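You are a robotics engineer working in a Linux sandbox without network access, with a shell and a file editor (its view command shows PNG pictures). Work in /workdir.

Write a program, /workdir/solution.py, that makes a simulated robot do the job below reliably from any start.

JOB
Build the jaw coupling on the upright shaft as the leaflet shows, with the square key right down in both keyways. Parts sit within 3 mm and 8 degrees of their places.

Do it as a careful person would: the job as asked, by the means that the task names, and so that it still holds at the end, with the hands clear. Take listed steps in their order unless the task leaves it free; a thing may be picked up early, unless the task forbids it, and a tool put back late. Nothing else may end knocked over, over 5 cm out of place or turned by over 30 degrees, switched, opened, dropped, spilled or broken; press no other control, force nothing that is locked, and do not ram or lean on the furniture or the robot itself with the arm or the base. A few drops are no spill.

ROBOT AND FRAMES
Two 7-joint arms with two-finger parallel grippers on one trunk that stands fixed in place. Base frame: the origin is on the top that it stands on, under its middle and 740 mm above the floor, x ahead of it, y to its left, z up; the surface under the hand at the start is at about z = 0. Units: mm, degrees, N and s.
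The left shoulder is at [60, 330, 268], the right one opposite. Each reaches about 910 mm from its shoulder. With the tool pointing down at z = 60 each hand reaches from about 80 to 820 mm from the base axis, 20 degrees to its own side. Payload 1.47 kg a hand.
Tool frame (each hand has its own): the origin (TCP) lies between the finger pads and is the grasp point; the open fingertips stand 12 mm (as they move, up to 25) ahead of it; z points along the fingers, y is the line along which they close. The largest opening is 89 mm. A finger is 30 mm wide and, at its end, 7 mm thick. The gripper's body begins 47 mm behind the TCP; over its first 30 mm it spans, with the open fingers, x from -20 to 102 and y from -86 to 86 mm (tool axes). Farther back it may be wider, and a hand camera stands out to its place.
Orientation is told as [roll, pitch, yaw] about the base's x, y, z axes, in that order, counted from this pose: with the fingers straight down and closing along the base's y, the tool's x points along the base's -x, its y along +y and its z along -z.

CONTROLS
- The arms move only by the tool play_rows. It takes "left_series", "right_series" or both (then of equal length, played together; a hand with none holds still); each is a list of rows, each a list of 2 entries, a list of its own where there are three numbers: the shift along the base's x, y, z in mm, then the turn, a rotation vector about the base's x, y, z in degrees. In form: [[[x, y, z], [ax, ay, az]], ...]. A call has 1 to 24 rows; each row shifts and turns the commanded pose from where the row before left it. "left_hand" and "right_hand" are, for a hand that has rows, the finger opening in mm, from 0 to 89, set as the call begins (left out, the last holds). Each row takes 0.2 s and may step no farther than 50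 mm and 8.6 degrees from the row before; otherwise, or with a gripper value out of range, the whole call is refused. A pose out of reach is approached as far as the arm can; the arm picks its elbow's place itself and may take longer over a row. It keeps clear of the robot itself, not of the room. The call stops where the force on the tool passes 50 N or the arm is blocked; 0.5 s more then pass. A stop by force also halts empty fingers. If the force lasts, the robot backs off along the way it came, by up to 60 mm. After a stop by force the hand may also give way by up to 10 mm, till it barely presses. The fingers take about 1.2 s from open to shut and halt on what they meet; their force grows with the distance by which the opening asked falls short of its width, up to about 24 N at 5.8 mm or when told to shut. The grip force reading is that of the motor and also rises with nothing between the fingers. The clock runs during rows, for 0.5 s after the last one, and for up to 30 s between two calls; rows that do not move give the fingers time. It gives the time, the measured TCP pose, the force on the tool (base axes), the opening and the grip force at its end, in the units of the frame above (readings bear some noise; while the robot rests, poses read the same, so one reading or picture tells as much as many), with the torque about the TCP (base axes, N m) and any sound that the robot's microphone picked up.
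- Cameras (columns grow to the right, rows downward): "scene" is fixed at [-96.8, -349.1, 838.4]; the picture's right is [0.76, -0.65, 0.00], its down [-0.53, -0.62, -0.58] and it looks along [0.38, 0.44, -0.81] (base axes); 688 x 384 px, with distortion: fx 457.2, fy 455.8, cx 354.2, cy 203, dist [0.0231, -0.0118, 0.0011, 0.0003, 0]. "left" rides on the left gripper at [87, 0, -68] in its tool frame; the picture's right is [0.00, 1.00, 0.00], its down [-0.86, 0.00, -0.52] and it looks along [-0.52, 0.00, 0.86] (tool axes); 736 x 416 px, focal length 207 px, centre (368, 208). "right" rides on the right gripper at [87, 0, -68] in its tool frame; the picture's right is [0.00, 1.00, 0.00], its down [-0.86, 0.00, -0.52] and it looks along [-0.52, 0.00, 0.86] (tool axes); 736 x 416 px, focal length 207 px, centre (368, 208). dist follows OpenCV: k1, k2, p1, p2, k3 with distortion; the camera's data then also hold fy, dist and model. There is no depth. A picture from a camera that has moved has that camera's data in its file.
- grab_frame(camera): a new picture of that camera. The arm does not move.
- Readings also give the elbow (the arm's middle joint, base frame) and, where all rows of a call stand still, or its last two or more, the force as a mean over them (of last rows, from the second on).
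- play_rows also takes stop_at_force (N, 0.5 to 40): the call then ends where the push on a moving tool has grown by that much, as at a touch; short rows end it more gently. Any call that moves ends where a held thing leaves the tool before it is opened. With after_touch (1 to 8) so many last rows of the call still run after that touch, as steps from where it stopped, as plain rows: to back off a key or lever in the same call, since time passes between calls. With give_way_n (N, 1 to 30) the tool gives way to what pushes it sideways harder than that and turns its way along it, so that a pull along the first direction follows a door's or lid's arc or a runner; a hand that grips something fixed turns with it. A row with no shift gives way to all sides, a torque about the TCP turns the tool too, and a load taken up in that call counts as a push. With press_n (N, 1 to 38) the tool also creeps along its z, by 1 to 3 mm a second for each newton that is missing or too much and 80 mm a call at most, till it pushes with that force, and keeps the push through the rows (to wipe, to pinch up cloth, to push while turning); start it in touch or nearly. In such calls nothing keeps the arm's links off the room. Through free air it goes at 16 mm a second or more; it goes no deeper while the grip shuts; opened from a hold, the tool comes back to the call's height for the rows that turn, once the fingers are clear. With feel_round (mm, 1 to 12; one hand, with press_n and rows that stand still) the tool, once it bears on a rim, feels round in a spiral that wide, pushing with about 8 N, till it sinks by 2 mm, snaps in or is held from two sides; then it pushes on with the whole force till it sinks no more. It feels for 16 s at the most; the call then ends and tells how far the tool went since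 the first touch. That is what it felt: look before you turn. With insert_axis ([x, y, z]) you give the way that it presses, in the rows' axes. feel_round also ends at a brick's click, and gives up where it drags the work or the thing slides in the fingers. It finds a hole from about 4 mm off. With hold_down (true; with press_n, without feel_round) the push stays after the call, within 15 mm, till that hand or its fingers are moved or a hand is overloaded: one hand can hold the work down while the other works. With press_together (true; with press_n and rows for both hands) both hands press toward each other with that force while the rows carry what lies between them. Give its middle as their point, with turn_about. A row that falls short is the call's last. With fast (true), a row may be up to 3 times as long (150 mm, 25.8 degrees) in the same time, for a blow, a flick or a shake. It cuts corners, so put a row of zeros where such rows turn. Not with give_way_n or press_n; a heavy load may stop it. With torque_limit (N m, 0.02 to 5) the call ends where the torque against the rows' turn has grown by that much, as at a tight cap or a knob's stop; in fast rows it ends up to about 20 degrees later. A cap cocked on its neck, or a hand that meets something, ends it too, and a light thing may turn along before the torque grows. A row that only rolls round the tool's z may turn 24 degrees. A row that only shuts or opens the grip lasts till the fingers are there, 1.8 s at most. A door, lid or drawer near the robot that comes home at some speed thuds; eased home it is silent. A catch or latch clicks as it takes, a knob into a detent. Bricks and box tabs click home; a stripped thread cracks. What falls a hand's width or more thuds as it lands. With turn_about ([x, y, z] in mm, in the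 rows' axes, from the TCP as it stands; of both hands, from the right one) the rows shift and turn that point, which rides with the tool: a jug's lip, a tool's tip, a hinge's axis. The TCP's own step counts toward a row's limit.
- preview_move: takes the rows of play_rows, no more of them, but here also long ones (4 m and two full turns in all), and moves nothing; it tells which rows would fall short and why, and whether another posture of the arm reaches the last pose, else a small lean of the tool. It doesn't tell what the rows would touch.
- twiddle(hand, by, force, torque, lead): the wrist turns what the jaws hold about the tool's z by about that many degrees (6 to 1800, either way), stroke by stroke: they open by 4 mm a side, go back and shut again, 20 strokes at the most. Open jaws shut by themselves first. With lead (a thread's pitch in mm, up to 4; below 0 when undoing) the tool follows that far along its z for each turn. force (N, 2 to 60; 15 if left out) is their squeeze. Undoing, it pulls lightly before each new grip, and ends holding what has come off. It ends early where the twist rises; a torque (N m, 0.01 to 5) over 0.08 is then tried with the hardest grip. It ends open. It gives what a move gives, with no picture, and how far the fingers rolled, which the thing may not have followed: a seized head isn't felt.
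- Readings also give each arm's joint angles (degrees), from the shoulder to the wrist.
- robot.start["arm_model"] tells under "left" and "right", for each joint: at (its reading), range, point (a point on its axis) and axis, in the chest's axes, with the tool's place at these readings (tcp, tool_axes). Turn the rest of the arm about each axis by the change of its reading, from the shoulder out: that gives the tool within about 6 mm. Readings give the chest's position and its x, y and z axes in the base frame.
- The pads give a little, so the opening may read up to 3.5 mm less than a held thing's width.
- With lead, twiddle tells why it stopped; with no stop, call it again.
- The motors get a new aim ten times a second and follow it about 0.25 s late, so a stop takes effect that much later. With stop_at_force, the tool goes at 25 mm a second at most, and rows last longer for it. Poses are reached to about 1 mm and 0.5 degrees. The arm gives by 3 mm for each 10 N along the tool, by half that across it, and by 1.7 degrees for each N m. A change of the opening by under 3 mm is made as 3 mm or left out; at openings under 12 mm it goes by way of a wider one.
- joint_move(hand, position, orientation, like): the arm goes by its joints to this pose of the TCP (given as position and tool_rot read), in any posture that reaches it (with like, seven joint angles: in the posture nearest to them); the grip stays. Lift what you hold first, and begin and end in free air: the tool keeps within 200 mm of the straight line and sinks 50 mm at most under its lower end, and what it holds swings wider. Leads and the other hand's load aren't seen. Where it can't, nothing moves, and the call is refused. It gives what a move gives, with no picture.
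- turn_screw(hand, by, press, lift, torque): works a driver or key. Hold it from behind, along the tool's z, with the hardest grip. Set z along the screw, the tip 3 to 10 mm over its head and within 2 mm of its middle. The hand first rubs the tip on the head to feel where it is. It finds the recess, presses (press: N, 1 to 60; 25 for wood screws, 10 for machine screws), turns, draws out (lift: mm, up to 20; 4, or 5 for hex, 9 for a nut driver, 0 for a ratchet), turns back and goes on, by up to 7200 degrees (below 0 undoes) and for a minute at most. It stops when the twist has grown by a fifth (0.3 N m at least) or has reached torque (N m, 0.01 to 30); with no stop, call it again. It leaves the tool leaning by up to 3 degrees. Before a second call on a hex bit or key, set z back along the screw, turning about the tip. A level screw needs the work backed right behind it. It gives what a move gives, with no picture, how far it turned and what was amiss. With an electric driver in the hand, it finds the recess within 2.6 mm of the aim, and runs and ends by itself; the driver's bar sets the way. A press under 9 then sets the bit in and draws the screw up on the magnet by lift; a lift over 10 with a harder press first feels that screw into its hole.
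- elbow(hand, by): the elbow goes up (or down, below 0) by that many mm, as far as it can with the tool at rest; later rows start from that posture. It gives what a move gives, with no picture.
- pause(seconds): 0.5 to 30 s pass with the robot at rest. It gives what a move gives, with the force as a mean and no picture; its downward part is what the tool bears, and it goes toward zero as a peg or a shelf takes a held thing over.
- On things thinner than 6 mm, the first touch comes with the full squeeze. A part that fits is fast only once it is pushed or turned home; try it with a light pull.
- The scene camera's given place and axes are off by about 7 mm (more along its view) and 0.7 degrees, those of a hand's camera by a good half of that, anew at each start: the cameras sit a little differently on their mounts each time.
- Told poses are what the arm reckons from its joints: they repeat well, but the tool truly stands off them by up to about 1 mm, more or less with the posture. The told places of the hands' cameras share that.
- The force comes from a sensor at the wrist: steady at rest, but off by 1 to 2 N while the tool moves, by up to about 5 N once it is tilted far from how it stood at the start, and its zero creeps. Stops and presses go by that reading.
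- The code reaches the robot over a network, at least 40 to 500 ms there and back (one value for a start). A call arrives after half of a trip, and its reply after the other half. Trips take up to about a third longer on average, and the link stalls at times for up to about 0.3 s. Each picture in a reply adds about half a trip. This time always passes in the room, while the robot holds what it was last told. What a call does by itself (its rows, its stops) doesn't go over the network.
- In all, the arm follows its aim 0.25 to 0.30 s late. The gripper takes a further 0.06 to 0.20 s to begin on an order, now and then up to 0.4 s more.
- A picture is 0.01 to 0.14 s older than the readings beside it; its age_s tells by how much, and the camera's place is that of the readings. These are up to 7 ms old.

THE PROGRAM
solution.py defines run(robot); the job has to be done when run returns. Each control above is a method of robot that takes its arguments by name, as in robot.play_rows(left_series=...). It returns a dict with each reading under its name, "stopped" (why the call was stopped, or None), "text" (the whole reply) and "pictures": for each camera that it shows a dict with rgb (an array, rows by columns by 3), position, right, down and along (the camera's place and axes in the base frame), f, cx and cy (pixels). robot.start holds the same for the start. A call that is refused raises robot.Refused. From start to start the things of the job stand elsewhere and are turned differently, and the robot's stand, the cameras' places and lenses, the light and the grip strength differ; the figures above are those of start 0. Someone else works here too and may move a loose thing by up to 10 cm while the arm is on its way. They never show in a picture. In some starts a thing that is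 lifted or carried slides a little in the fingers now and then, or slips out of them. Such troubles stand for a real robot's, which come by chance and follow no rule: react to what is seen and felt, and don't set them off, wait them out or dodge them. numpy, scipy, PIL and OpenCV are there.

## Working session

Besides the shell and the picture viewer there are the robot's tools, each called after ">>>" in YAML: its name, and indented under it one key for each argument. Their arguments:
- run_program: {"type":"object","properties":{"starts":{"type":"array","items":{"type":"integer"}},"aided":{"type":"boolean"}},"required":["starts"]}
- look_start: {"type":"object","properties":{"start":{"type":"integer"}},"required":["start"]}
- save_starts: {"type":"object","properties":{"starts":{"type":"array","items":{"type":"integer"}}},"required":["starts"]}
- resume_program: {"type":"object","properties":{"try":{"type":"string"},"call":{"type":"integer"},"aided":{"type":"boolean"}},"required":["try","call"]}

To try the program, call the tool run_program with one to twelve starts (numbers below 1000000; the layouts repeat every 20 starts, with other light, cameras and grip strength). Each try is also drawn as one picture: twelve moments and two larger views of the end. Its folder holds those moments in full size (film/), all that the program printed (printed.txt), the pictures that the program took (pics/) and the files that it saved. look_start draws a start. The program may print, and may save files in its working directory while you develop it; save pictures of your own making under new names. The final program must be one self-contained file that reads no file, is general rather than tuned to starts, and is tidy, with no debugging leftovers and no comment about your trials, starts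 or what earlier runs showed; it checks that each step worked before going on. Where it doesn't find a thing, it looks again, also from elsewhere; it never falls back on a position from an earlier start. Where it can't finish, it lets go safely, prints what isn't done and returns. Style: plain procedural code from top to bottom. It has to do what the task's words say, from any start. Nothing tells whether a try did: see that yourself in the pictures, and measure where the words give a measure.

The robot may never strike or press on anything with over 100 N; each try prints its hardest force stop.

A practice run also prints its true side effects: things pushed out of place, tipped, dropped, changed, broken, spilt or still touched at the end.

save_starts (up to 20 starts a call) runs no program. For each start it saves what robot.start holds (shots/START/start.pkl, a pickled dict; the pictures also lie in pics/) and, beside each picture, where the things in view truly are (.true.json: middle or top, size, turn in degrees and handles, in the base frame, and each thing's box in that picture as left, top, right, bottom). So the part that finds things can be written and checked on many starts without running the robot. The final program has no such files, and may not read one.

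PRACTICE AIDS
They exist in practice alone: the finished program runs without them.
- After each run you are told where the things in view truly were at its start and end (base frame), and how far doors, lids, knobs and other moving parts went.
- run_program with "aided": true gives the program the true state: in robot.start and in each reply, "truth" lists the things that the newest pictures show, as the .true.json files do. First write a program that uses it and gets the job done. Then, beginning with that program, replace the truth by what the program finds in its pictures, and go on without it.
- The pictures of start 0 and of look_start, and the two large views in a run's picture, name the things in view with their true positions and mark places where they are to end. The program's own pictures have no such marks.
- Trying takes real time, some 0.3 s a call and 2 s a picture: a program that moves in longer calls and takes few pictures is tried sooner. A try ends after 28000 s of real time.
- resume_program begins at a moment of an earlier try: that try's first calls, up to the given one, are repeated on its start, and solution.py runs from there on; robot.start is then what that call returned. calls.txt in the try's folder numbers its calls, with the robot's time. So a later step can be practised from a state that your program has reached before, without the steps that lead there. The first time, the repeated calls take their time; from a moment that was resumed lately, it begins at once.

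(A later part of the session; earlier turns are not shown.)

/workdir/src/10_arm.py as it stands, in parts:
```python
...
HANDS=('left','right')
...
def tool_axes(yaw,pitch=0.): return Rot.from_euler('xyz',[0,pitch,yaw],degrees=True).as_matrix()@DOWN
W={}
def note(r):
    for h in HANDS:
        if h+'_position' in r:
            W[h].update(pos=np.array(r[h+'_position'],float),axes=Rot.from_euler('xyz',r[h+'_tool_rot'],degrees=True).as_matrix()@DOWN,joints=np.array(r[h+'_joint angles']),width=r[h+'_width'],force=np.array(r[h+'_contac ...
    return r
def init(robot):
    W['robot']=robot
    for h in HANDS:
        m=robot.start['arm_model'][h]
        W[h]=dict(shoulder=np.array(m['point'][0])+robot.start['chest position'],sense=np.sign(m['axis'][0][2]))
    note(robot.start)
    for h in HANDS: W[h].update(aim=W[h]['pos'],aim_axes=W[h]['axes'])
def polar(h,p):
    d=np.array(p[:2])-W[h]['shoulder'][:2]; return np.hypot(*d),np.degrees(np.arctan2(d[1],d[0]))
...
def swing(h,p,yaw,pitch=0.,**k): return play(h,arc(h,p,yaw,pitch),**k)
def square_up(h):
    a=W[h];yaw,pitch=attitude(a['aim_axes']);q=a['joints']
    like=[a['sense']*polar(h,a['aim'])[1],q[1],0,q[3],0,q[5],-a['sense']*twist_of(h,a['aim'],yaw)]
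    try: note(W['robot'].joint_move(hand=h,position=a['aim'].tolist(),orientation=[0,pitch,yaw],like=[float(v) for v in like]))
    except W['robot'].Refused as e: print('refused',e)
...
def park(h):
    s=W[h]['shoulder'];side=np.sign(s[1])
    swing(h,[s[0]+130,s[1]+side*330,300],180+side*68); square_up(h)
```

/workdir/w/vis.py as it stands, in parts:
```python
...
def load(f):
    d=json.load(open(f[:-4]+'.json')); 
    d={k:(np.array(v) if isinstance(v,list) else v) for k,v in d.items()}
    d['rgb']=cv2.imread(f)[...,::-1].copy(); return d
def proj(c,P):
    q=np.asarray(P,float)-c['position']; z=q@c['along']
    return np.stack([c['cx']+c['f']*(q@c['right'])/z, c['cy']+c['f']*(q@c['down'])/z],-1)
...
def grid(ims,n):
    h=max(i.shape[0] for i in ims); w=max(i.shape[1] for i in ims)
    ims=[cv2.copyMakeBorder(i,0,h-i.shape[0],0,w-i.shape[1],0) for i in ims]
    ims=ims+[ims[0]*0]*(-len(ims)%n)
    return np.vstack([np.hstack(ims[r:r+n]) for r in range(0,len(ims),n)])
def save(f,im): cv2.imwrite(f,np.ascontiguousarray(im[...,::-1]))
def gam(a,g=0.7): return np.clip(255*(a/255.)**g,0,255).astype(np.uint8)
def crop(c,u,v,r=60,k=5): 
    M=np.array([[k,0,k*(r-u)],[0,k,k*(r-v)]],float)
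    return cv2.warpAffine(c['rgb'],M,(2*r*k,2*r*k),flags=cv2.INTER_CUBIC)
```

```bash
cd /workdir && cp runs/007_start0/geo.pkl w/ && python3 -c "
import sys; sys.path.insert(0,'w')
from vis import *
import pickle
D=pickle.load(open('w/geo.pkl','rb'))
print({k:len(v) for k,v in D.items()})
# side elevation: resample on the vertical plane through the shaft axis, facing the camera
ims=[]
for c in (D['base'][-1],load('runs/003_start0/pics/023_left.png')):
    s=np.array([338.,100.2,0]);d=c['position']-s;d[2]=0;d/=np.linalg.norm(d);t=np.array([-d[1],d[0],0])
    k=6
    U,Z=np.meshgrid(np.arange(-80,80,1/k),np.arange(115,-50,-1/k))
    uv=proj(c,s+U[...,None]*t+Z[...,None]*np.array([0,0,1.])).astype(np.float32)
    im=gam(cv2.remap(c['rgb'],uv[...,0],uv[...,1],cv2.INTER_CUBIC))
    for z in range(0,111,10):
        cv2.putText(im,str(z),(2,(115-z)*k),0,0.5,(255,255,0),1); cv2.line(im,(30,(115-z)*k),(60,(115-z)*k),(255,255,0))
    for u in range(-70,71,10):
        cv2.putText(im,str(u),((u+80)*k-10,12),0,0.4,(255,255,0),1); cv2.line(im,((u+80)*k,15),((u+80)*k,30),(255,255,0))
    ims.append(im)
save('w/a.png',grid(ims,2))
"
```

```text
{'base': 16, 'grey': 10, 'key': 15, 'spacer': 15, 'black': 10, 'spider': 10, 'baseR': 10}
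```

View /workdir/w/a.png

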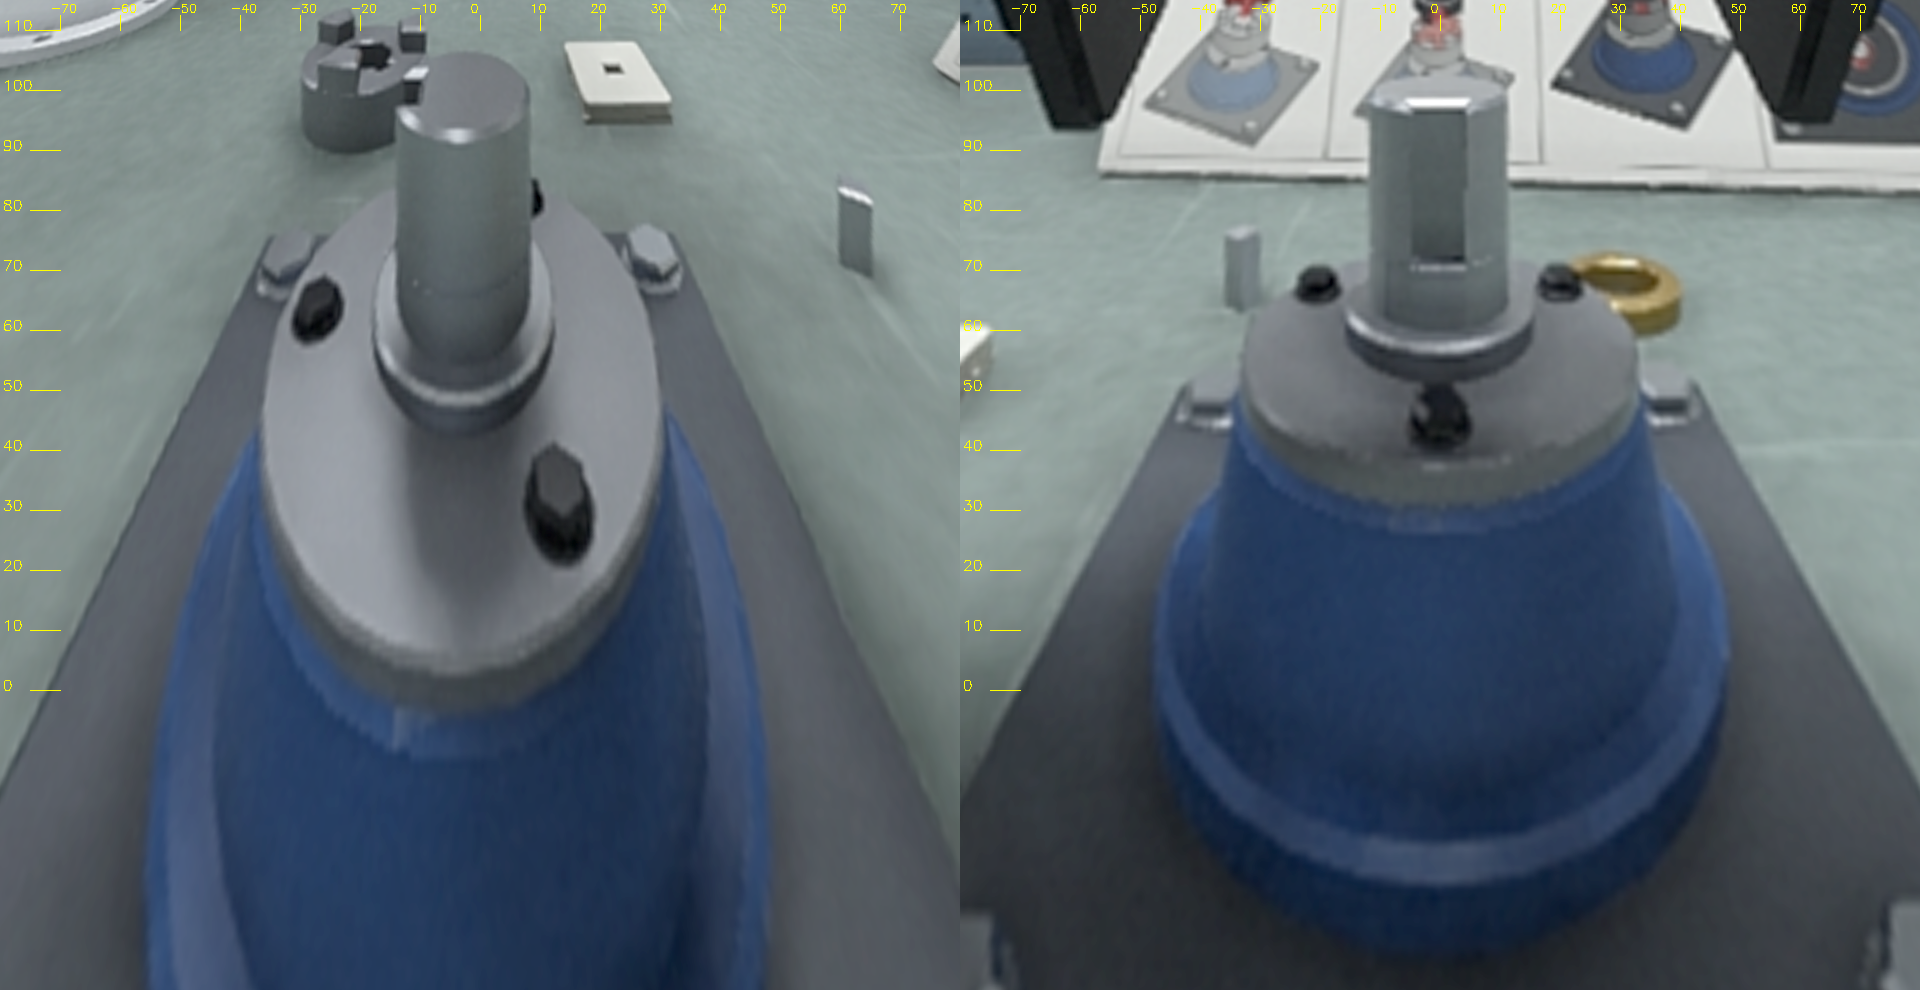

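```bash
cd /workdir && cat > w/geofit.py <<'EOF'
import sys; sys.path.insert(0,'w')
from vis import *
import pickle
from scipy.spatial.transform import Rotation as Rot
from scipy.optimize import least_squares
def rz(a): return Rot.from_euler('z',a,degrees=True).as_matrix()
def arcp(r,a0,a1,c=(0,0)):
    a=np.radians(np.linspace(a0,a1,max(3,int(abs(a1-a0)/5)+1))); return np.c_[c[0]+r*np.cos(a),c[1]+r*np.sin(a)]
def circle(r,c=(0,0)): return arcp(r,0,360,c)[:-1]
def keyed(r,half,reach):
    a=np.degrees(np.arcsin(half/r)); return np.vstack([arcp(r,a,360-a),[[reach,-half],[reach,half]]])
def turned(p,a): return np.asarray(p,float)@rz(a)[:2,:2].T
def square(h): return np.array([[h,h],[-h,h],[-h,-h],[h,-h]],float)
def jaw(r0,r1,a): return np.vstack([arcp(r1,-a,a),arcp(r0,a,-a)[[0,-1]]])
def build(solids):
    # solids: (tag, outline, hole, z0, z1, with_bottom)
    K=4;N=640;H=np.full((N,N),-99,np.float32);P=[];T=[];G=[];O=[]
    for tag,out,hole,z0,z1,bot in solids:
        m=np.zeros((N,N),np.uint8)
        cv2.fillPoly(m,[np.round((p*K+N/2)*16).astype(np.int32) for p in (out,hole) if p is not None],1,shift=4)
        H=np.maximum(H,np.where(m>0,z1,-99)).astype(np.float32)
        if not tag: continue
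        for nm,p in (('o',out),('i',hole)):
            if p is None: continue
            d=np.roll(p,-1,0)-p;L=np.linalg.norm(d,axis=1);d/=L[:,None]
            sharp=np.sum(d*np.roll(d,1,0),1)<0.9
            s=np.r_[0,np.cumsum(L)];u=np.arange(0.5,s[-1],1.0 if s[-1]<400 else 2.0)
            if sharp.any(): u=u[np.abs(u[:,None]-np.r_[s[:-1][sharp],s[-1]+s[:-1][sharp]]).min(1)>0.9]
            i=np.searchsorted(s,u)-1;q=p[i]+d[i]*(u-s[i])[:,None]
            seg=(np.cumsum(sharp)[i])%max(1,sharp.sum())
            for z,zn in ((z1,'t'),(z0,'b'))[:1+bot]:
                P.append(np.c_[q,np.full(len(q),z)]);T.append(np.c_[d[i],np.zeros(len(q))]);G+=[(f'{tag}.{nm}{zn}',k) for k in seg]
    return dict(P=np.vstack(P),T=np.vstack(T),G=G,H=cv2.erode(H,np.ones((3,3),np.uint8)),K=K,N=N)
def visible(m,eye):
    P=m['P'];d=eye-P;d/=np.linalg.norm(d,axis=1)[:,None]
    Q=P[:,None]+d[:,None]*np.r_[np.arange(0.8,10,0.8),np.arange(10,110,2)][None,:,None]
    ij=np.clip(np.round(Q[...,:2]*m['K']+m['N']/2).astype(int),0,m['N']-1)
    return (m['H'][ij[...,1],ij[...,0]]<Q[...,2]+0.05).all(1)
def campose(c,mount):
    R=np.array([c['right'],c['down'],c['along']]);u,_,vt=np.linalg.svd(R);R=u@vt
    return Rot.from_rotvec(mount[3:],degrees=True).as_matrix()@R, c['position']+mount[:3]@R
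def pr(c,cam,P):
    q=(P-cam[1])@cam[0].T; return q[:,:2]/q[:,2:]*c['f']+[c['cx']-.5,c['cy']-.5]
def finger_free(c,P):
    p,A=c['tool'];q=(P-p)@A;e=np.array([87,0,-68.]);ok=np.ones(len(P),bool)
    for x in (17,8,0,-8,-17):
        t=(x-e[0])/np.minimum(q[:,0]-e[0],-1e-6);X=e+(q-e)*t[:,None]
        ok&=~((t<1)&(X[:,2]<(15 if c['width']>85 else 27))&(abs(X[:,1])>c['width']/2-3)&(abs(X[:,1])<c['width']/2+30+np.maximum(0,-X[:,2])))
    return ok
def hits(c,uv,tn,reach):
    if 'im' not in c: c['im']=cv2.GaussianBlur(np.sqrt(c['rgb'].astype(np.float32)+4)*16,(0,0),0.6)
    n=np.c_[-tn[:,1],tn[:,0]];s=np.arange(-reach-1,reach+1.01,0.25);prof=0
    for o in (-1,0,1):
        q=(uv+o*tn)[:,None]+n[:,None]*s[None,:,None];q=q.astype(np.float32)
        prof=prof+cv2.remap(c['im'],q[...,0],q[...,1],cv2.INTER_CUBIC,borderMode=cv2.BORDER_REPLICATE)/3
    g=np.linalg.norm(prof[:,4:]-prof[:,:-4],axis=2);s=s[2:-2]
    pk=(g[:,1:-1]>=g[:,:-2])&(g[:,1:-1]>g[:,2:])
    sc=np.where(pk,g[:,1:-1]*np.exp(-0.5*(s[1:-1]/reach)**2),0);k=sc.argmax(1)+1;i=np.arange(len(uv))
    a,b,d=g[i,k-1],g[i,k],g[i,k+1]
    off=s[k]+0.125*(a-d)/np.minimum(a-2*b+d,-1e-6)
    w=np.where(sc.max(1)>0,np.clip((b-3)/15,0,1),0)
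    return uv+n*np.clip(off,-reach,reach)[:,None],n,w
def bundle(views,m,pose,mount,free_mount=False,groups=None,reaches=(8,6,4,3,2,1.5,1.5),perview=0):
    G=m['G'];names=[]
    if groups: names=sorted({groups(g) for g in G}-{None})
    gi=np.array([names.index(groups(g)) if groups and groups(g) else -1 for g in G])
    zn=sorted({g[0] for g in G}) if groups else [];zi=np.array([zn.index(g[0]) if groups else -1 for g in G])
    Nn=np.c_[m['T'][:,1],-m['T'][:,0],np.zeros(len(G))]
    x=np.r_[pose,mount,np.zeros(len(names)+len(zn)+(3*len(views) if perview else 0))];x0=x.copy()
    sig=np.r_[99,99,99,(99 if not groups else 1e-4),[(5 if free_mount else 1e-4)]*3,[(1 if free_mount else 1e-4)]*3,[2]*len(names),[3]*len(zn),[perview]*(3*len(views) if perview else 0)]
    nb=10+len(names)+len(zn)
    def world(x,v):
        dr=np.r_[x[10:10+len(names)],0][gi];dz=np.r_[x[10+len(names):nb],0][zi]
        P=m['P']+Nn*dr[:,None];P[:,2]+=dz
        return P@rz(x[2]).T+[x[0],x[1],x[3]]+(x[nb+3*v:nb+3*v+3] if perview else 0)
    for it,reach in enumerate(reaches):
        obs=[]
        for v,c in enumerate(views):
            cam=campose(c,x[4:10]);P=world(x,v);eye=(cam[1]-[x[0],x[1],x[3]])@rz(x[2])
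            uv=pr(c,cam,P);ok=visible(m,eye)&finger_free(c,P)&(uv>4).all(1)&(uv<[731,380]).all(1)
            tn=pr(c,cam,P+0.1*m['T']@rz(x[2]).T)-uv;tn/=np.linalg.norm(tn,axis=1)[:,None]
            obs.append((ok,)+hits(c,uv[ok],tn[ok],reach) if ok.any() else None)
        def res(x):
            return np.concatenate([np.sum((pr(c,campose(c,x[4:10]),world(x,v)[o[0]])-o[1])*o[2],1)*o[3] for v,(c,o) in enumerate(zip(views,obs)) if o]+[(x-x0)/sig*1.0])
        for k in range(3):
            r=res(x);J=np.array([(res(x+1e-4*e)-r)/1e-4 for e in np.eye(len(x))]).T
            w=1/(1+(r/(reach/4))**2);w[-len(x):]=1
            x=x-np.linalg.solve(J.T@(J*w[:,None]),J.T@(w*r))
    r=res(x)[:-len(x)]
    return x,dict(zip(names,x[10:].round(2))),dict(zip(zn,x[10+len(names):].round(2))),np.median(abs(r[r!=0])),world,x[nb:].reshape(-1,3)
def overlay(c,m,P,x,r=70,k=4):
    cam=campose(c,x[4:10]);eye=(cam[1]-[x[0],x[1],x[3]])@rz(x[2]);uv=pr(c,cam,P)[visible(m,eye)&finger_free(c,P)]
    u,v=np.round(pr(c,cam,P.mean(0)[None])[0]).astype(int);im=gam(crop(c,u,v,r,k))
    for a,b in (uv-[u-r,v-r])*k: cv2.circle(im,(int(a*16),int(b*16)),14,(255,255,0),-1,cv2.LINE_AA,4)
    return im
D=pickle.load(open('w/geo.pkl','rb'))
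EOF
cat > w/g1.py <<'EOF'
from geofit import *
m=build([('plate',square(68),None,0,8,0),('foot',circle(47),None,8,16,1),('',circle(40),None,0,28,0),('',circle(36),None,0,44,0),('flange',circle(33),None,53,58,1),('collar',circle(15.5),None,58,65,0),('shaft',keyed(11,4.7,6.8),None,65,100,0)]+
 [('bolt',circle(3.6,turned([25,0],a)),None,58,62,0) for a in (0,120,240)])
x,*_,world,pv=bundle(D['base'],m,[338,100,180,0],np.zeros(6),True,lambda g:g[0]+(str(g[1]) if g[0].startswith('shaft') else ''),reaches=(8,6,6,4,4,3,2,1.5,1.5))
print(x[:10].round(2),_)
save('w/a.png',grid([overlay(D['base'][v],m,world(x,v),x,100,3) for v in (0,1,2,7,10,15)],3))
EOF
time python3 w/g1.py
```

```text
[ 3.3426e+02  1.0119e+02  1.7988e+02 -0.0000e+00  6.0000e-02 -3.5800e+00
 -4.6700e+00  8.0000e-02 -1.7000e-01 -1.9000e-01] [{'bolt.ot': np.float64(0.75), 'collar.ot': np.float64(-0.14), 'flange.ob': np.float64(-0.1), 'flange.ot': np.float64(-0.14), 'foot.ob': np.float64(-0.86), 'foot.ot': np.float64(-0.55), 'plate.ot': np.float64(-3.74), 'shaft.ot0': np.float64(-0.57), 'shaft.ot1': np.float64(0.39), 'shaft.ot2': np.float64(0.77), 'shaft.ot3': np.float64(0.75)}, {'bolt.ot': np.float64(-4.11), 'collar.ot': np.float64(-5.71), 'flange.ob': np.float64(2.06), 'flange.ot': np.float64(-3.03), 'foot.ob': np.float64(2.9), 'foot.ot': np.float64(-0.58), 'plate.ot': np.float64(2.39), 'shaft.ot': np.float64(-3.6)}, np.float64(0.2688617864256104)]
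real	0m5.067s
user	0m6.618s
sys	0m0.406s
```

View /workdir/w/a.png

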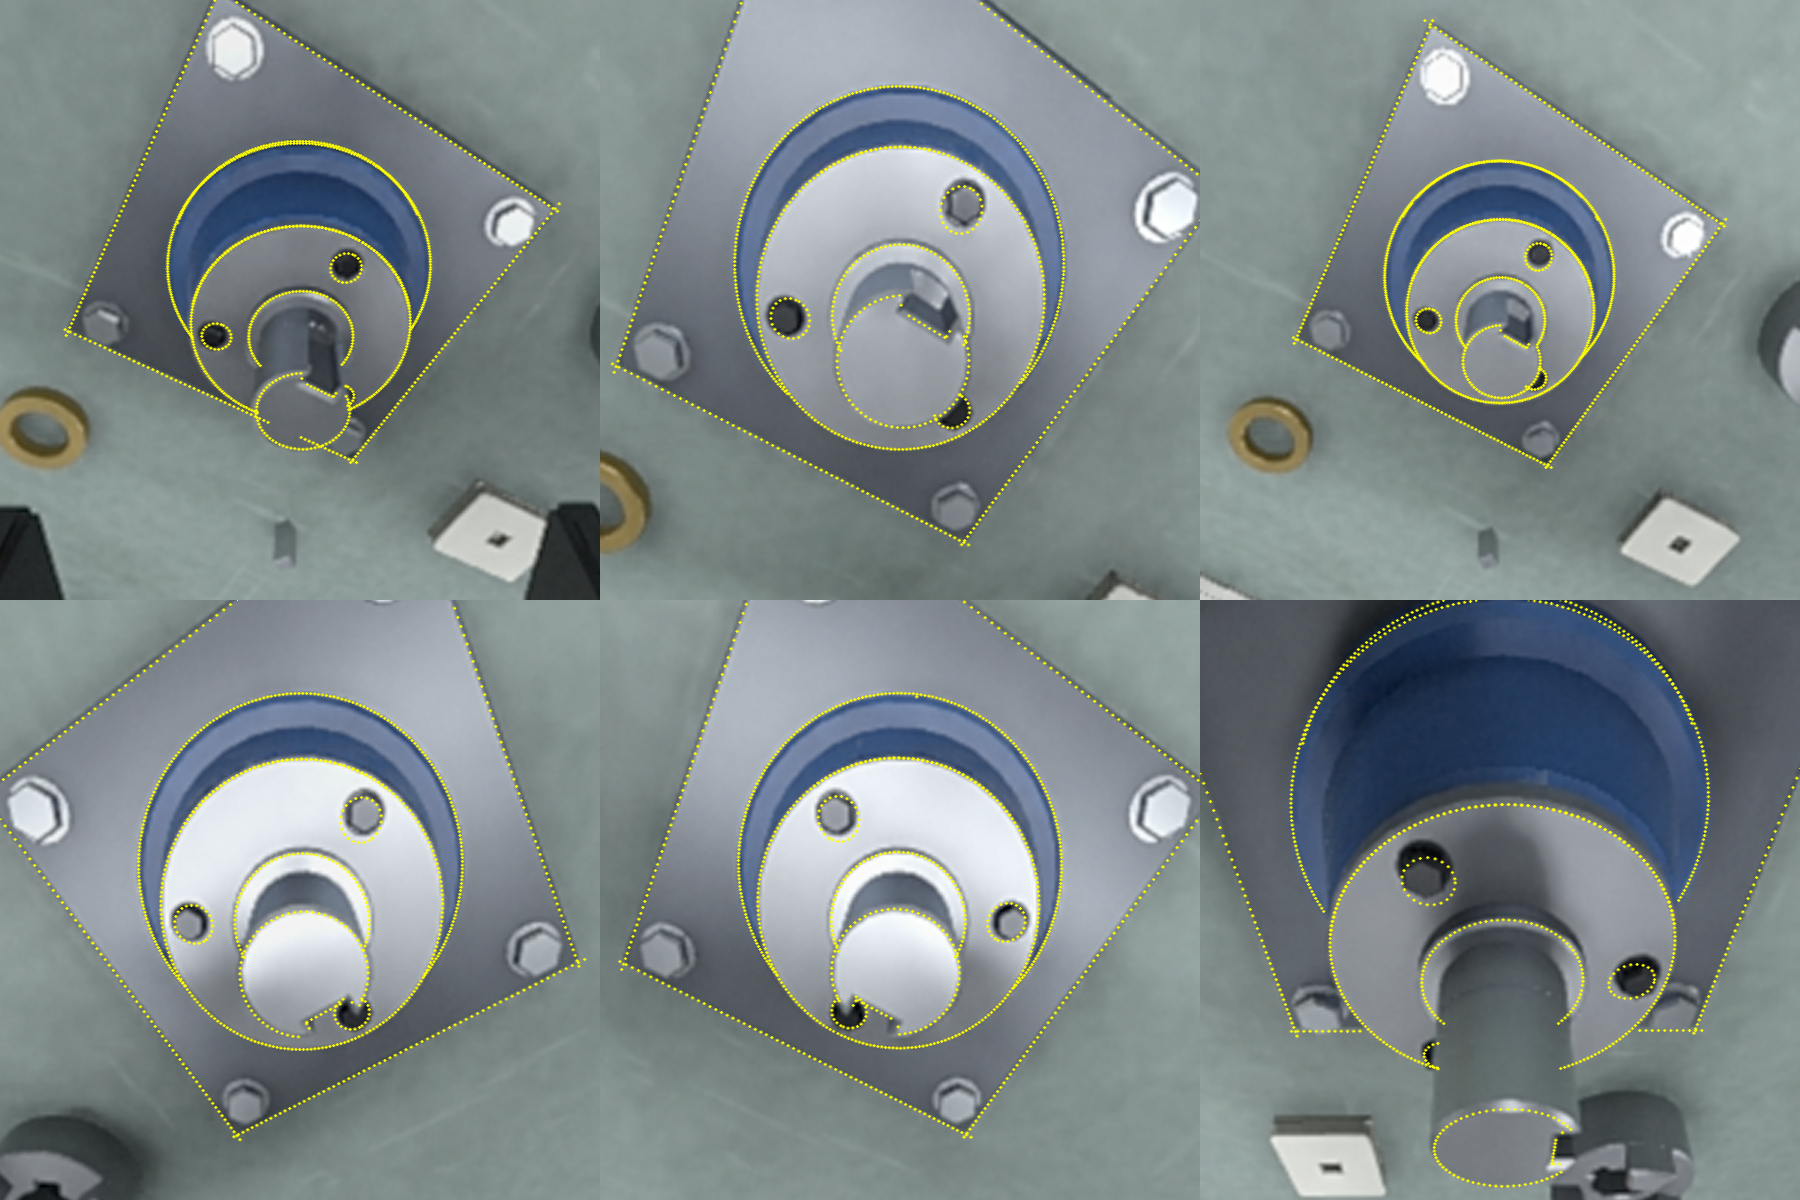

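```bash
cd /workdir && cat > w/g2.py <<'EOF'
from geofit import *
np.set_printoptions(precision=2,suppress=True,legacy='1.25')
def show(x,a,b,med): print(x[:10],'\n dr',{k:float(v) for k,v in a.items()},'\n dz',{k:float(v) for k,v in b.items()},'med',round(med,2))
m=build([('plate',square(64.5),None,0,11,0),('foot',circle(46.3),None,11,17,0),('',circle(40),None,0,28,0),('',circle(36),None,0,44,0),('flange',circle(33),None,50,56,0),('collar',circle(15.4),None,56,61,0),('shaft',keyed(10.8,4.7,7.2),None,61,97.5,0)]+
 [('bolt',circle(4.2,turned([25,0],a)),None,56,58,0) for a in (0,120,240)])
gb=lambda g:g[0]+(str(g[1]) if g[0].startswith('shaft') else '')
M={}
for h,k in (('left','base'),('right','baseR')):
    x,a,b,med,world,pv=bundle(D[k],m,[335,100,180,0],np.zeros(6),True,None,reaches=(8,6,6,4,4,3,2))
    x,a,b,med,world,pv=bundle(D[k],m,x[:4],x[4:10],True,gb,reaches=(2,2,1.5,1.5),perview=0.5)
    show(x,a,b,med);M[h]=x[4:10];print(pv.T)
ims=[]
def part(name,h,solids,pose,grp,vs):
    m=build(solids)
    x,a,b,med,world,pv=bundle(D[name],m,pose,M[h],False,None,reaches=(6,4,3,2))
    x,a,b,med,world,pv=bundle(D[name],m,x[:4],M[h],False,grp,reaches=(3,2,2,1.5,1.5),perview=0.3)
    print(name);show(x,a,b,med)
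    ims.extend(overlay(D[name][v],m,world(x,v),x,55,4) for v in vs)
part('grey','left',[('body',circle(29),keyed(12.5,4.5,16.4),0,25,1)]+[('jaw',turned(jaw(17.5,29,17),a),None,25,38,0) for a in (60,180,300)],[283,237,-41,0],lambda g:g[0]+str(g[1]),(0,4,8))
part('black','right',[('body',circle(29),keyed(10,3.5,13),13,38,1)],[213,-101,156,0],lambda g:g[0]+str(g[1]),(0,5,9))
lobe=np.array([[15.5,-2.5],[27.5,-5],[27.5,5],[15.5,2.5]])
part('spider','right',[('body',np.vstack([turned(lobe,a) for a in range(0,360,60)]),circle(7.5),0,13,0)],[231,-210,-164+0,0],lambda g:g[0]+str(g[1]%4),(0,5,9))
part('spacer','left',[('body',circle(19),circle(12.5),0,10,1)],[454,42,0,0],lambda g:g[0],(0,4,8))
part('key','left',[('body',square(4),None,0,25,1)],[456,163,145,0],lambda g:g[0],(0,4,8,9))
save('w/a.png',grid(ims,4))
pickle.dump(M,open('w/mount0.pkl','wb'))
EOF
time python3 w/g2.py
```

```text
[334.34 101.24 179.88  -1.64   0.18  -3.25  -0.01  -0.14  -0.13  -0.18] 
 dr {'bolt.ot': -0.08, 'collar.ot': -0.52, 'flange.ot': -1.18, 'foot.ot': -1.24, 'plate.ot': -2.08, 'shaft.ot0': -0.3, 'shaft.ot1': 0.09, 'shaft.ot2': 0.83, 'shaft.ot3': 0.04} 
 dz {'bolt.ot': 1.84, 'collar.ot': 1.26, 'flange.ot': 2.0, 'foot.ot': 2.6, 'plate.ot': 3.27, 'shaft.ot': 0.73} med 0.22
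[[-0.66  0.78 -0.06  0.03  0.14 -0.14  0.63 -0.92  0.24  0.85 -1.05  0.35
  -0.03 -0.21  0.03  0.02]
 [-0.79  0.57 -0.05 -0.91  1.08 -0.22 -0.7   0.28 -0.16  0.21 -0.69  0.56
   0.81 -1.29  0.46  0.84]
 [ 0.13 -0.42  0.72  0.28 -0.19  0.56 -0.22 -0.87  0.33 -0.41 -0.73  0.47
   0.21  0.24  0.84 -0.61]]
[335.1   99.63 179.9    5.05  -3.93   2.22   1.73  -0.11  -0.28  -0.  ] 
 dr {'bolt.ot': 0.09, 'collar.ot': -0.58, 'flange.ot': -1.39, 'foot.ot': -1.24, 'plate.ot': -2.33, 'shaft.ot0': -0.19, 'shaft.ot1': -0.21, 'shaft.ot2': -0.24, 'shaft.ot3': -0.64} 
 dz {'bolt.ot': 0.13, 'collar.ot': -0.46, 'flange.ot': 0.43, 'foot.ot': 0.27, 'plate.ot': 1.57, 'shaft.ot': -0.17} med 0.22
[[ 0.25 -0.36  1.2  -0.99  0.49 -0.62 -0.43  0.45 -0.98  0.98]
 [-0.55  0.66  0.06 -0.14  1.01 -1.01  0.87 -0.8   0.19 -0.28]
 [ 0.01  0.33  0.17 -0.25 -0.12 -0.02  0.04 -0.25  0.2  -0.06]]
grey
[283.02 239.12 -41.36  -1.6    0.18  -3.25  -0.01  -0.14  -0.13  -0.18] 
 dr {'body.ib0': 0.0, 'body.ib1': 0.1, 'body.ib2': -0.51, 'body.ib3': 0.0, 'body.it0': -0.44, 'body.it1': -0.61, 'body.it2': -0.23, 'body.it3': -0.38, 'body.ob0': -0.79, 'body.ot0': -0.75, 'jaw.ot0': 0.18, 'jaw.ot1': -0.61, 'jaw.ot2': 0.57, 'jaw.ot3': 1.0} 
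 dz {'body.ib': 0.72, 'body.it': 1.04, 'body.ob': 1.0, 'body.ot': 0.9, 'jaw.ot': -0.88} med 0.16
black
[ 212.79 -101.5   158.55    2.83   -3.93    2.22    1.73   -0.11   -0.28
   -0.  ] 
 dr {'body.ib0': 0.13, 'body.ib1': 0.03, 'body.ib2': 0.11, 'body.ib3': -1.37, 'body.it0': -1.01, 'body.it1': -0.76, 'body.it2': 0.09, 'body.it3': -0.76, 'body.ob0': -0.85, 'body.ot0': -0.83} 
 dz {'body.ib': -0.12, 'body.it': 0.61, 'body.ob': 1.43, 'body.ot': 0.49} med 0.1
spider
[ 230.59 -210.45 -164.53    3.47   -3.93    2.22    1.73   -0.11   -0.28
   -0.  ] 
 dr {'body.it0': -0.77, 'body.ot0': 0.34, 'body.ot1': 0.36, 'body.ot2': -0.39, 'body.ot3': 0.42} 
 dz {'body.it': -0.11, 'body.ot': 0.01} med 0.16
spacer
[452.69  42.72 -29.3   -1.74   0.18  -3.25  -0.01  -0.14  -0.13  -0.18] 
 dr {'body.ib': 0.41, 'body.it': -0.4, 'body.ob': -1.07, 'body.ot': -0.61} 
 dz {'body.ib': -0.05, 'body.it': -0.18, 'body.ob': 0.19, 'body.ot': -0.17} med 0.22
key
[455.37 163.69 144.52  -2.22   0.18  -3.25  -0.01  -0.14  -0.13  -0.18] 
 dr {'body.ob': -0.39, 'body.ot': -0.33} 
 dz {'body.ob': 1.49, 'body.ot': 0.09} med 0.22
real	0m11.988s
user	0m18.132s
sys	0m0.474s
```

View /workdir/w/a.png

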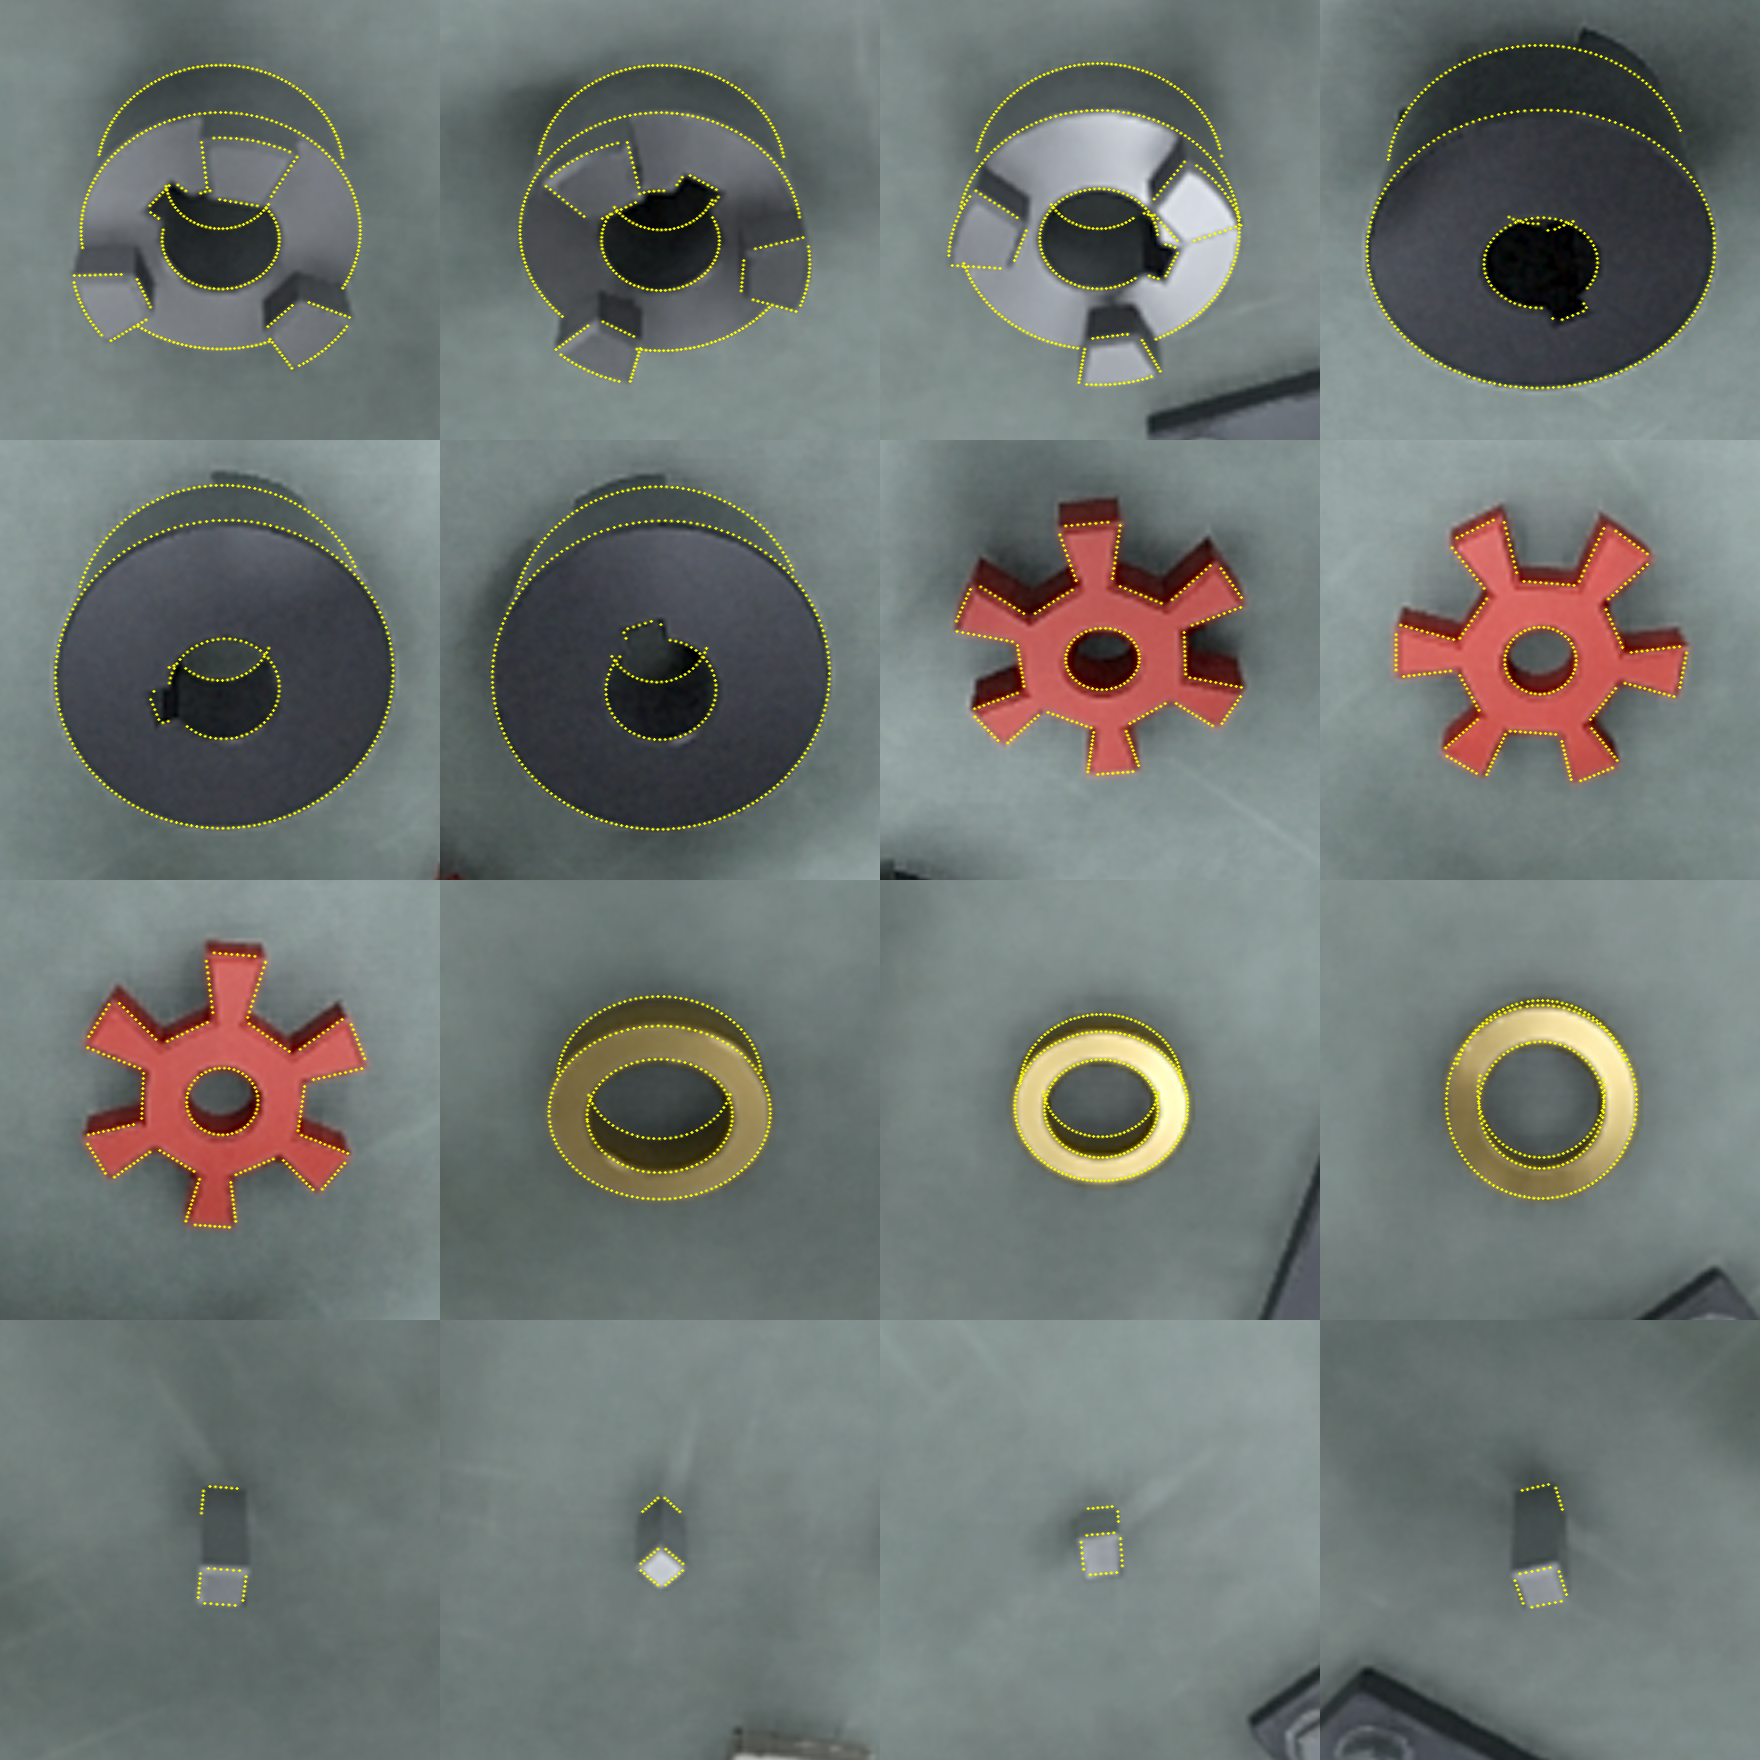

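```bash
cd /workdir && python3 - <<'EOF'
s=open('w/g2.py').read()
s=s.replace("square(64.5),None,0,11,0","square(65),None,0,10,0").replace("circle(46.3),None,11,17,0","circle(47),None,10,16,0").replace("circle(33),None,50,56,0","circle(33),None,50,58,0").replace("None,56,61,0","None,58,63,0").replace("None,61,97.5,0","None,63,99.5,0")
s=s.replace("[('bolt',circle(4.2,turned([25,0],a)),None,56,58,0)","[('bolt',circle(4.2,turned([26,0],a)),None,56,60,0)")
s=s.replace("    x,a,b,med,world,pv=bundle(D[k],m,x[:4],x[4:10],True,gb,","    x[3]=0;x,a,b,med,world,pv=bundle(D[k],m,x[:4],x[4:10],True,gb,")
open('w/g2.py','w').write(s)
s=open('w/geofit.py').read()
s=s.replace("(99 if not groups else 1e-4)","(1e-4 if free_mount or groups else 99)")
open('w/geofit.py','w').write(s)
EOF
python3 w/g2.py
```

```text
[334.26 101.16 179.87  -0.     0.17  -2.42  -4.9   -0.08  -0.14  -0.19] 
 dr {'bolt.ot': 0.0, 'collar.ot': -0.08, 'flange.ot': -0.3, 'foot.ot': -0.72, 'plate.ot': -0.95, 'shaft.ot0': -0.53, 'shaft.ot1': 0.39, 'shaft.ot2': 0.62, 'shaft.ot3': 0.22} 
 dz {'bolt.ot': -1.56, 'collar.ot': -1.25, 'flange.ot': -1.47, 'foot.ot': 1.07, 'plate.ot': 1.92, 'shaft.ot': -1.7} med 0.22
[[-0.02  0.1   0.14  0.03  0.14 -0.17  0.02 -0.22  0.05  0.26 -0.34  0.17
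  -0.04 -0.18  0.07 -0.  ]
 [-0.31  0.23  0.14 -0.12  0.33  0.06 -0.28 -0.04 -0.   -0.06 -0.23  0.49
   0.16 -0.4   0.32 -0.3 ]
 [ 0.25 -0.04 -0.05  0.51  0.04 -0.21 -0.05 -0.48 -0.48 -0.19 -0.36 -0.33
   0.44  0.56  0.11  0.2 ]]
[335.01  99.61 179.9    0.    -4.08   0.93   0.14  -0.04  -0.28  -0.  ] 
 dr {'bolt.ot': 0.23, 'collar.ot': -0.07, 'flange.ot': -0.33, 'foot.ot': -0.49, 'plate.ot': -0.85, 'shaft.ot0': -0.36, 'shaft.ot1': 0.16, 'shaft.ot2': -0.42, 'shaft.ot3': -0.41} 
 dz {'bolt.ot': -1.04, 'collar.ot': -1.36, 'flange.ot': -0.6, 'foot.ot': 1.07, 'plate.ot': 2.36, 'shaft.ot': -0.05} med 0.21
[[-0.2   0.1   0.3  -0.09  0.04 -0.15  0.01 -0.   -0.08  0.08]
 [ 0.23 -0.11  0.06 -0.14  0.22 -0.24  0.07 -0.02  0.05 -0.11]
 [-0.08  0.41  0.13 -0.19 -0.22  0.08 -0.05 -0.19  0.15 -0.03]]
grey
[283.04 239.14 -41.29   1.09   0.17  -2.42  -4.9   -0.08  -0.14  -0.19] 
 dr {'body.ib0': 0.0, 'body.ib1': 0.19, 'body.ib2': -0.45, 'body.ib3': 0.0, 'body.it0': -0.41, 'body.it1': -0.41, 'body.it2': -0.12, 'body.it3': -0.11, 'body.ob0': -0.33, 'body.ot0': -0.28, 'jaw.ot0': 0.22, 'jaw.ot1': -0.12, 'jaw.ot2': 0.52, 'jaw.ot3': 0.74} 
 dz {'body.ib': 0.16, 'body.it': 0.61, 'body.ob': 0.22, 'body.ot': 0.49, 'jaw.ot': -1.14} med 0.16
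black
[ 212.81 -101.47  156.54    1.23   -4.08    0.93    0.14   -0.04   -0.28
   -0.  ] 
 dr {'body.ib0': 0.49, 'body.ib1': 0.17, 'body.ib2': 0.12, 'body.ib3': -1.1, 'body.it0': -0.58, 'body.it1': -0.54, 'body.it2': -0.19, 'body.it3': -0.48, 'body.ob0': -0.21, 'body.ot0': -0.17} 
 dz {'body.ib': -0.85, 'body.it': 0.27, 'body.ob': 0.51, 'body.ot': 0.15} med 0.1
spider
[ 230.6  -210.42 -164.46    1.42   -4.08    0.93    0.14   -0.04   -0.28
   -0.  ] 
 dr {'body.it0': -0.62, 'body.ot0': 0.7, 'body.ot1': 0.38, 'body.ot2': 0.25, 'body.ot3': 0.39} 
 dz {'body.it': -0.44, 'body.ot': -0.32} med 0.15
spacer
[452.76  42.65  24.77   0.39   0.17  -2.42  -4.9   -0.08  -0.14  -0.19] 
 dr {'body.ib': 0.55, 'body.it': -0.16, 'body.ob': -0.92, 'body.ot': -0.26} 
 dz {'body.ib': -0.07, 'body.it': -0.24, 'body.ob': -0.42, 'body.ot': -0.19} med 0.22
key
[455.42 163.62 144.9    0.12   0.17  -2.42  -4.9   -0.08  -0.14  -0.19] 
 dr {'body.ob': -0.13, 'body.ot': -0.21} 
 dz {'body.ob': 1.4, 'body.ot': -0.19} med 0.21
```

```bash
cd /workdir && python3 - <<'EOF'
s=open('src/10_arm.py').read()
s=s.replace("swing(h,[s[0]+130,s[1]+side*330,300],180+side*68)","swing(h,[s[0]+160,s[1]+side*280,300],180+side*60)")
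open('src/10_arm.py','w').write(s)
EOF
cat src/10_arm.py > solution.py; cat >> solution.py <<'EOF'
def run(robot):
    init(robot)
    D={'start':[],'survey':[],'cal':[],'truth':{}}
    for o in robot.start['truth']: D['truth'][o['name']]=o
    for h in HANDS:
        c=dict(robot.start['pictures'][h]);c.update(tool=(W[h]['pos'],W[h]['axes']),width=W[h]['width'],hand=h);D['start'].append(c)
    def view(h,name,p,yaw,pitch=0,back=0):
        p=np.array(p,float); p[:2]-=back*tool_axes(yaw)[:2,0]
        swing(h,p,yaw,pitch); square_up(h); note(robot.pause(seconds=0.5))
        r=robot.grab_frame(camera=h);c=r['pictures'][h]; c.update(tool=(W[h]['pos'],W[h]['axes']),width=W[h]['width'],hand=h,joints=W[h]['joints'])
        for o in r['truth']: D['truth'][o['name']]=o
        D[name].append(c)
    kb=D['truth']['key block']['centre']
    s=(kb[0]-70,kb[1]-150) if D['truth']['key block']['yaw']==-90 else (285,0)
    D['shaft']=s
    park('right')
    for h in HANDS:
        side=1 if h=='left' else -1
        for x,y in ((260,550),(390,330),(390,110),(170,110)):
            view(h,'survey',[x,y*side,260],180)
        az=polar(h,s)[1]
        for tw,back,z in ((0,0,215),(-120,50,140),(-40,0,150),(40,0,150),(120,50,140)):
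            view(h,'cal',[*s,z],tw+180+az,back=back)
        swing(h,[*s,260],180+az)
        park(h)
    pickle.dump(D,open('sv.pkl','wb'))
EOF
```

```text
(no output)
```

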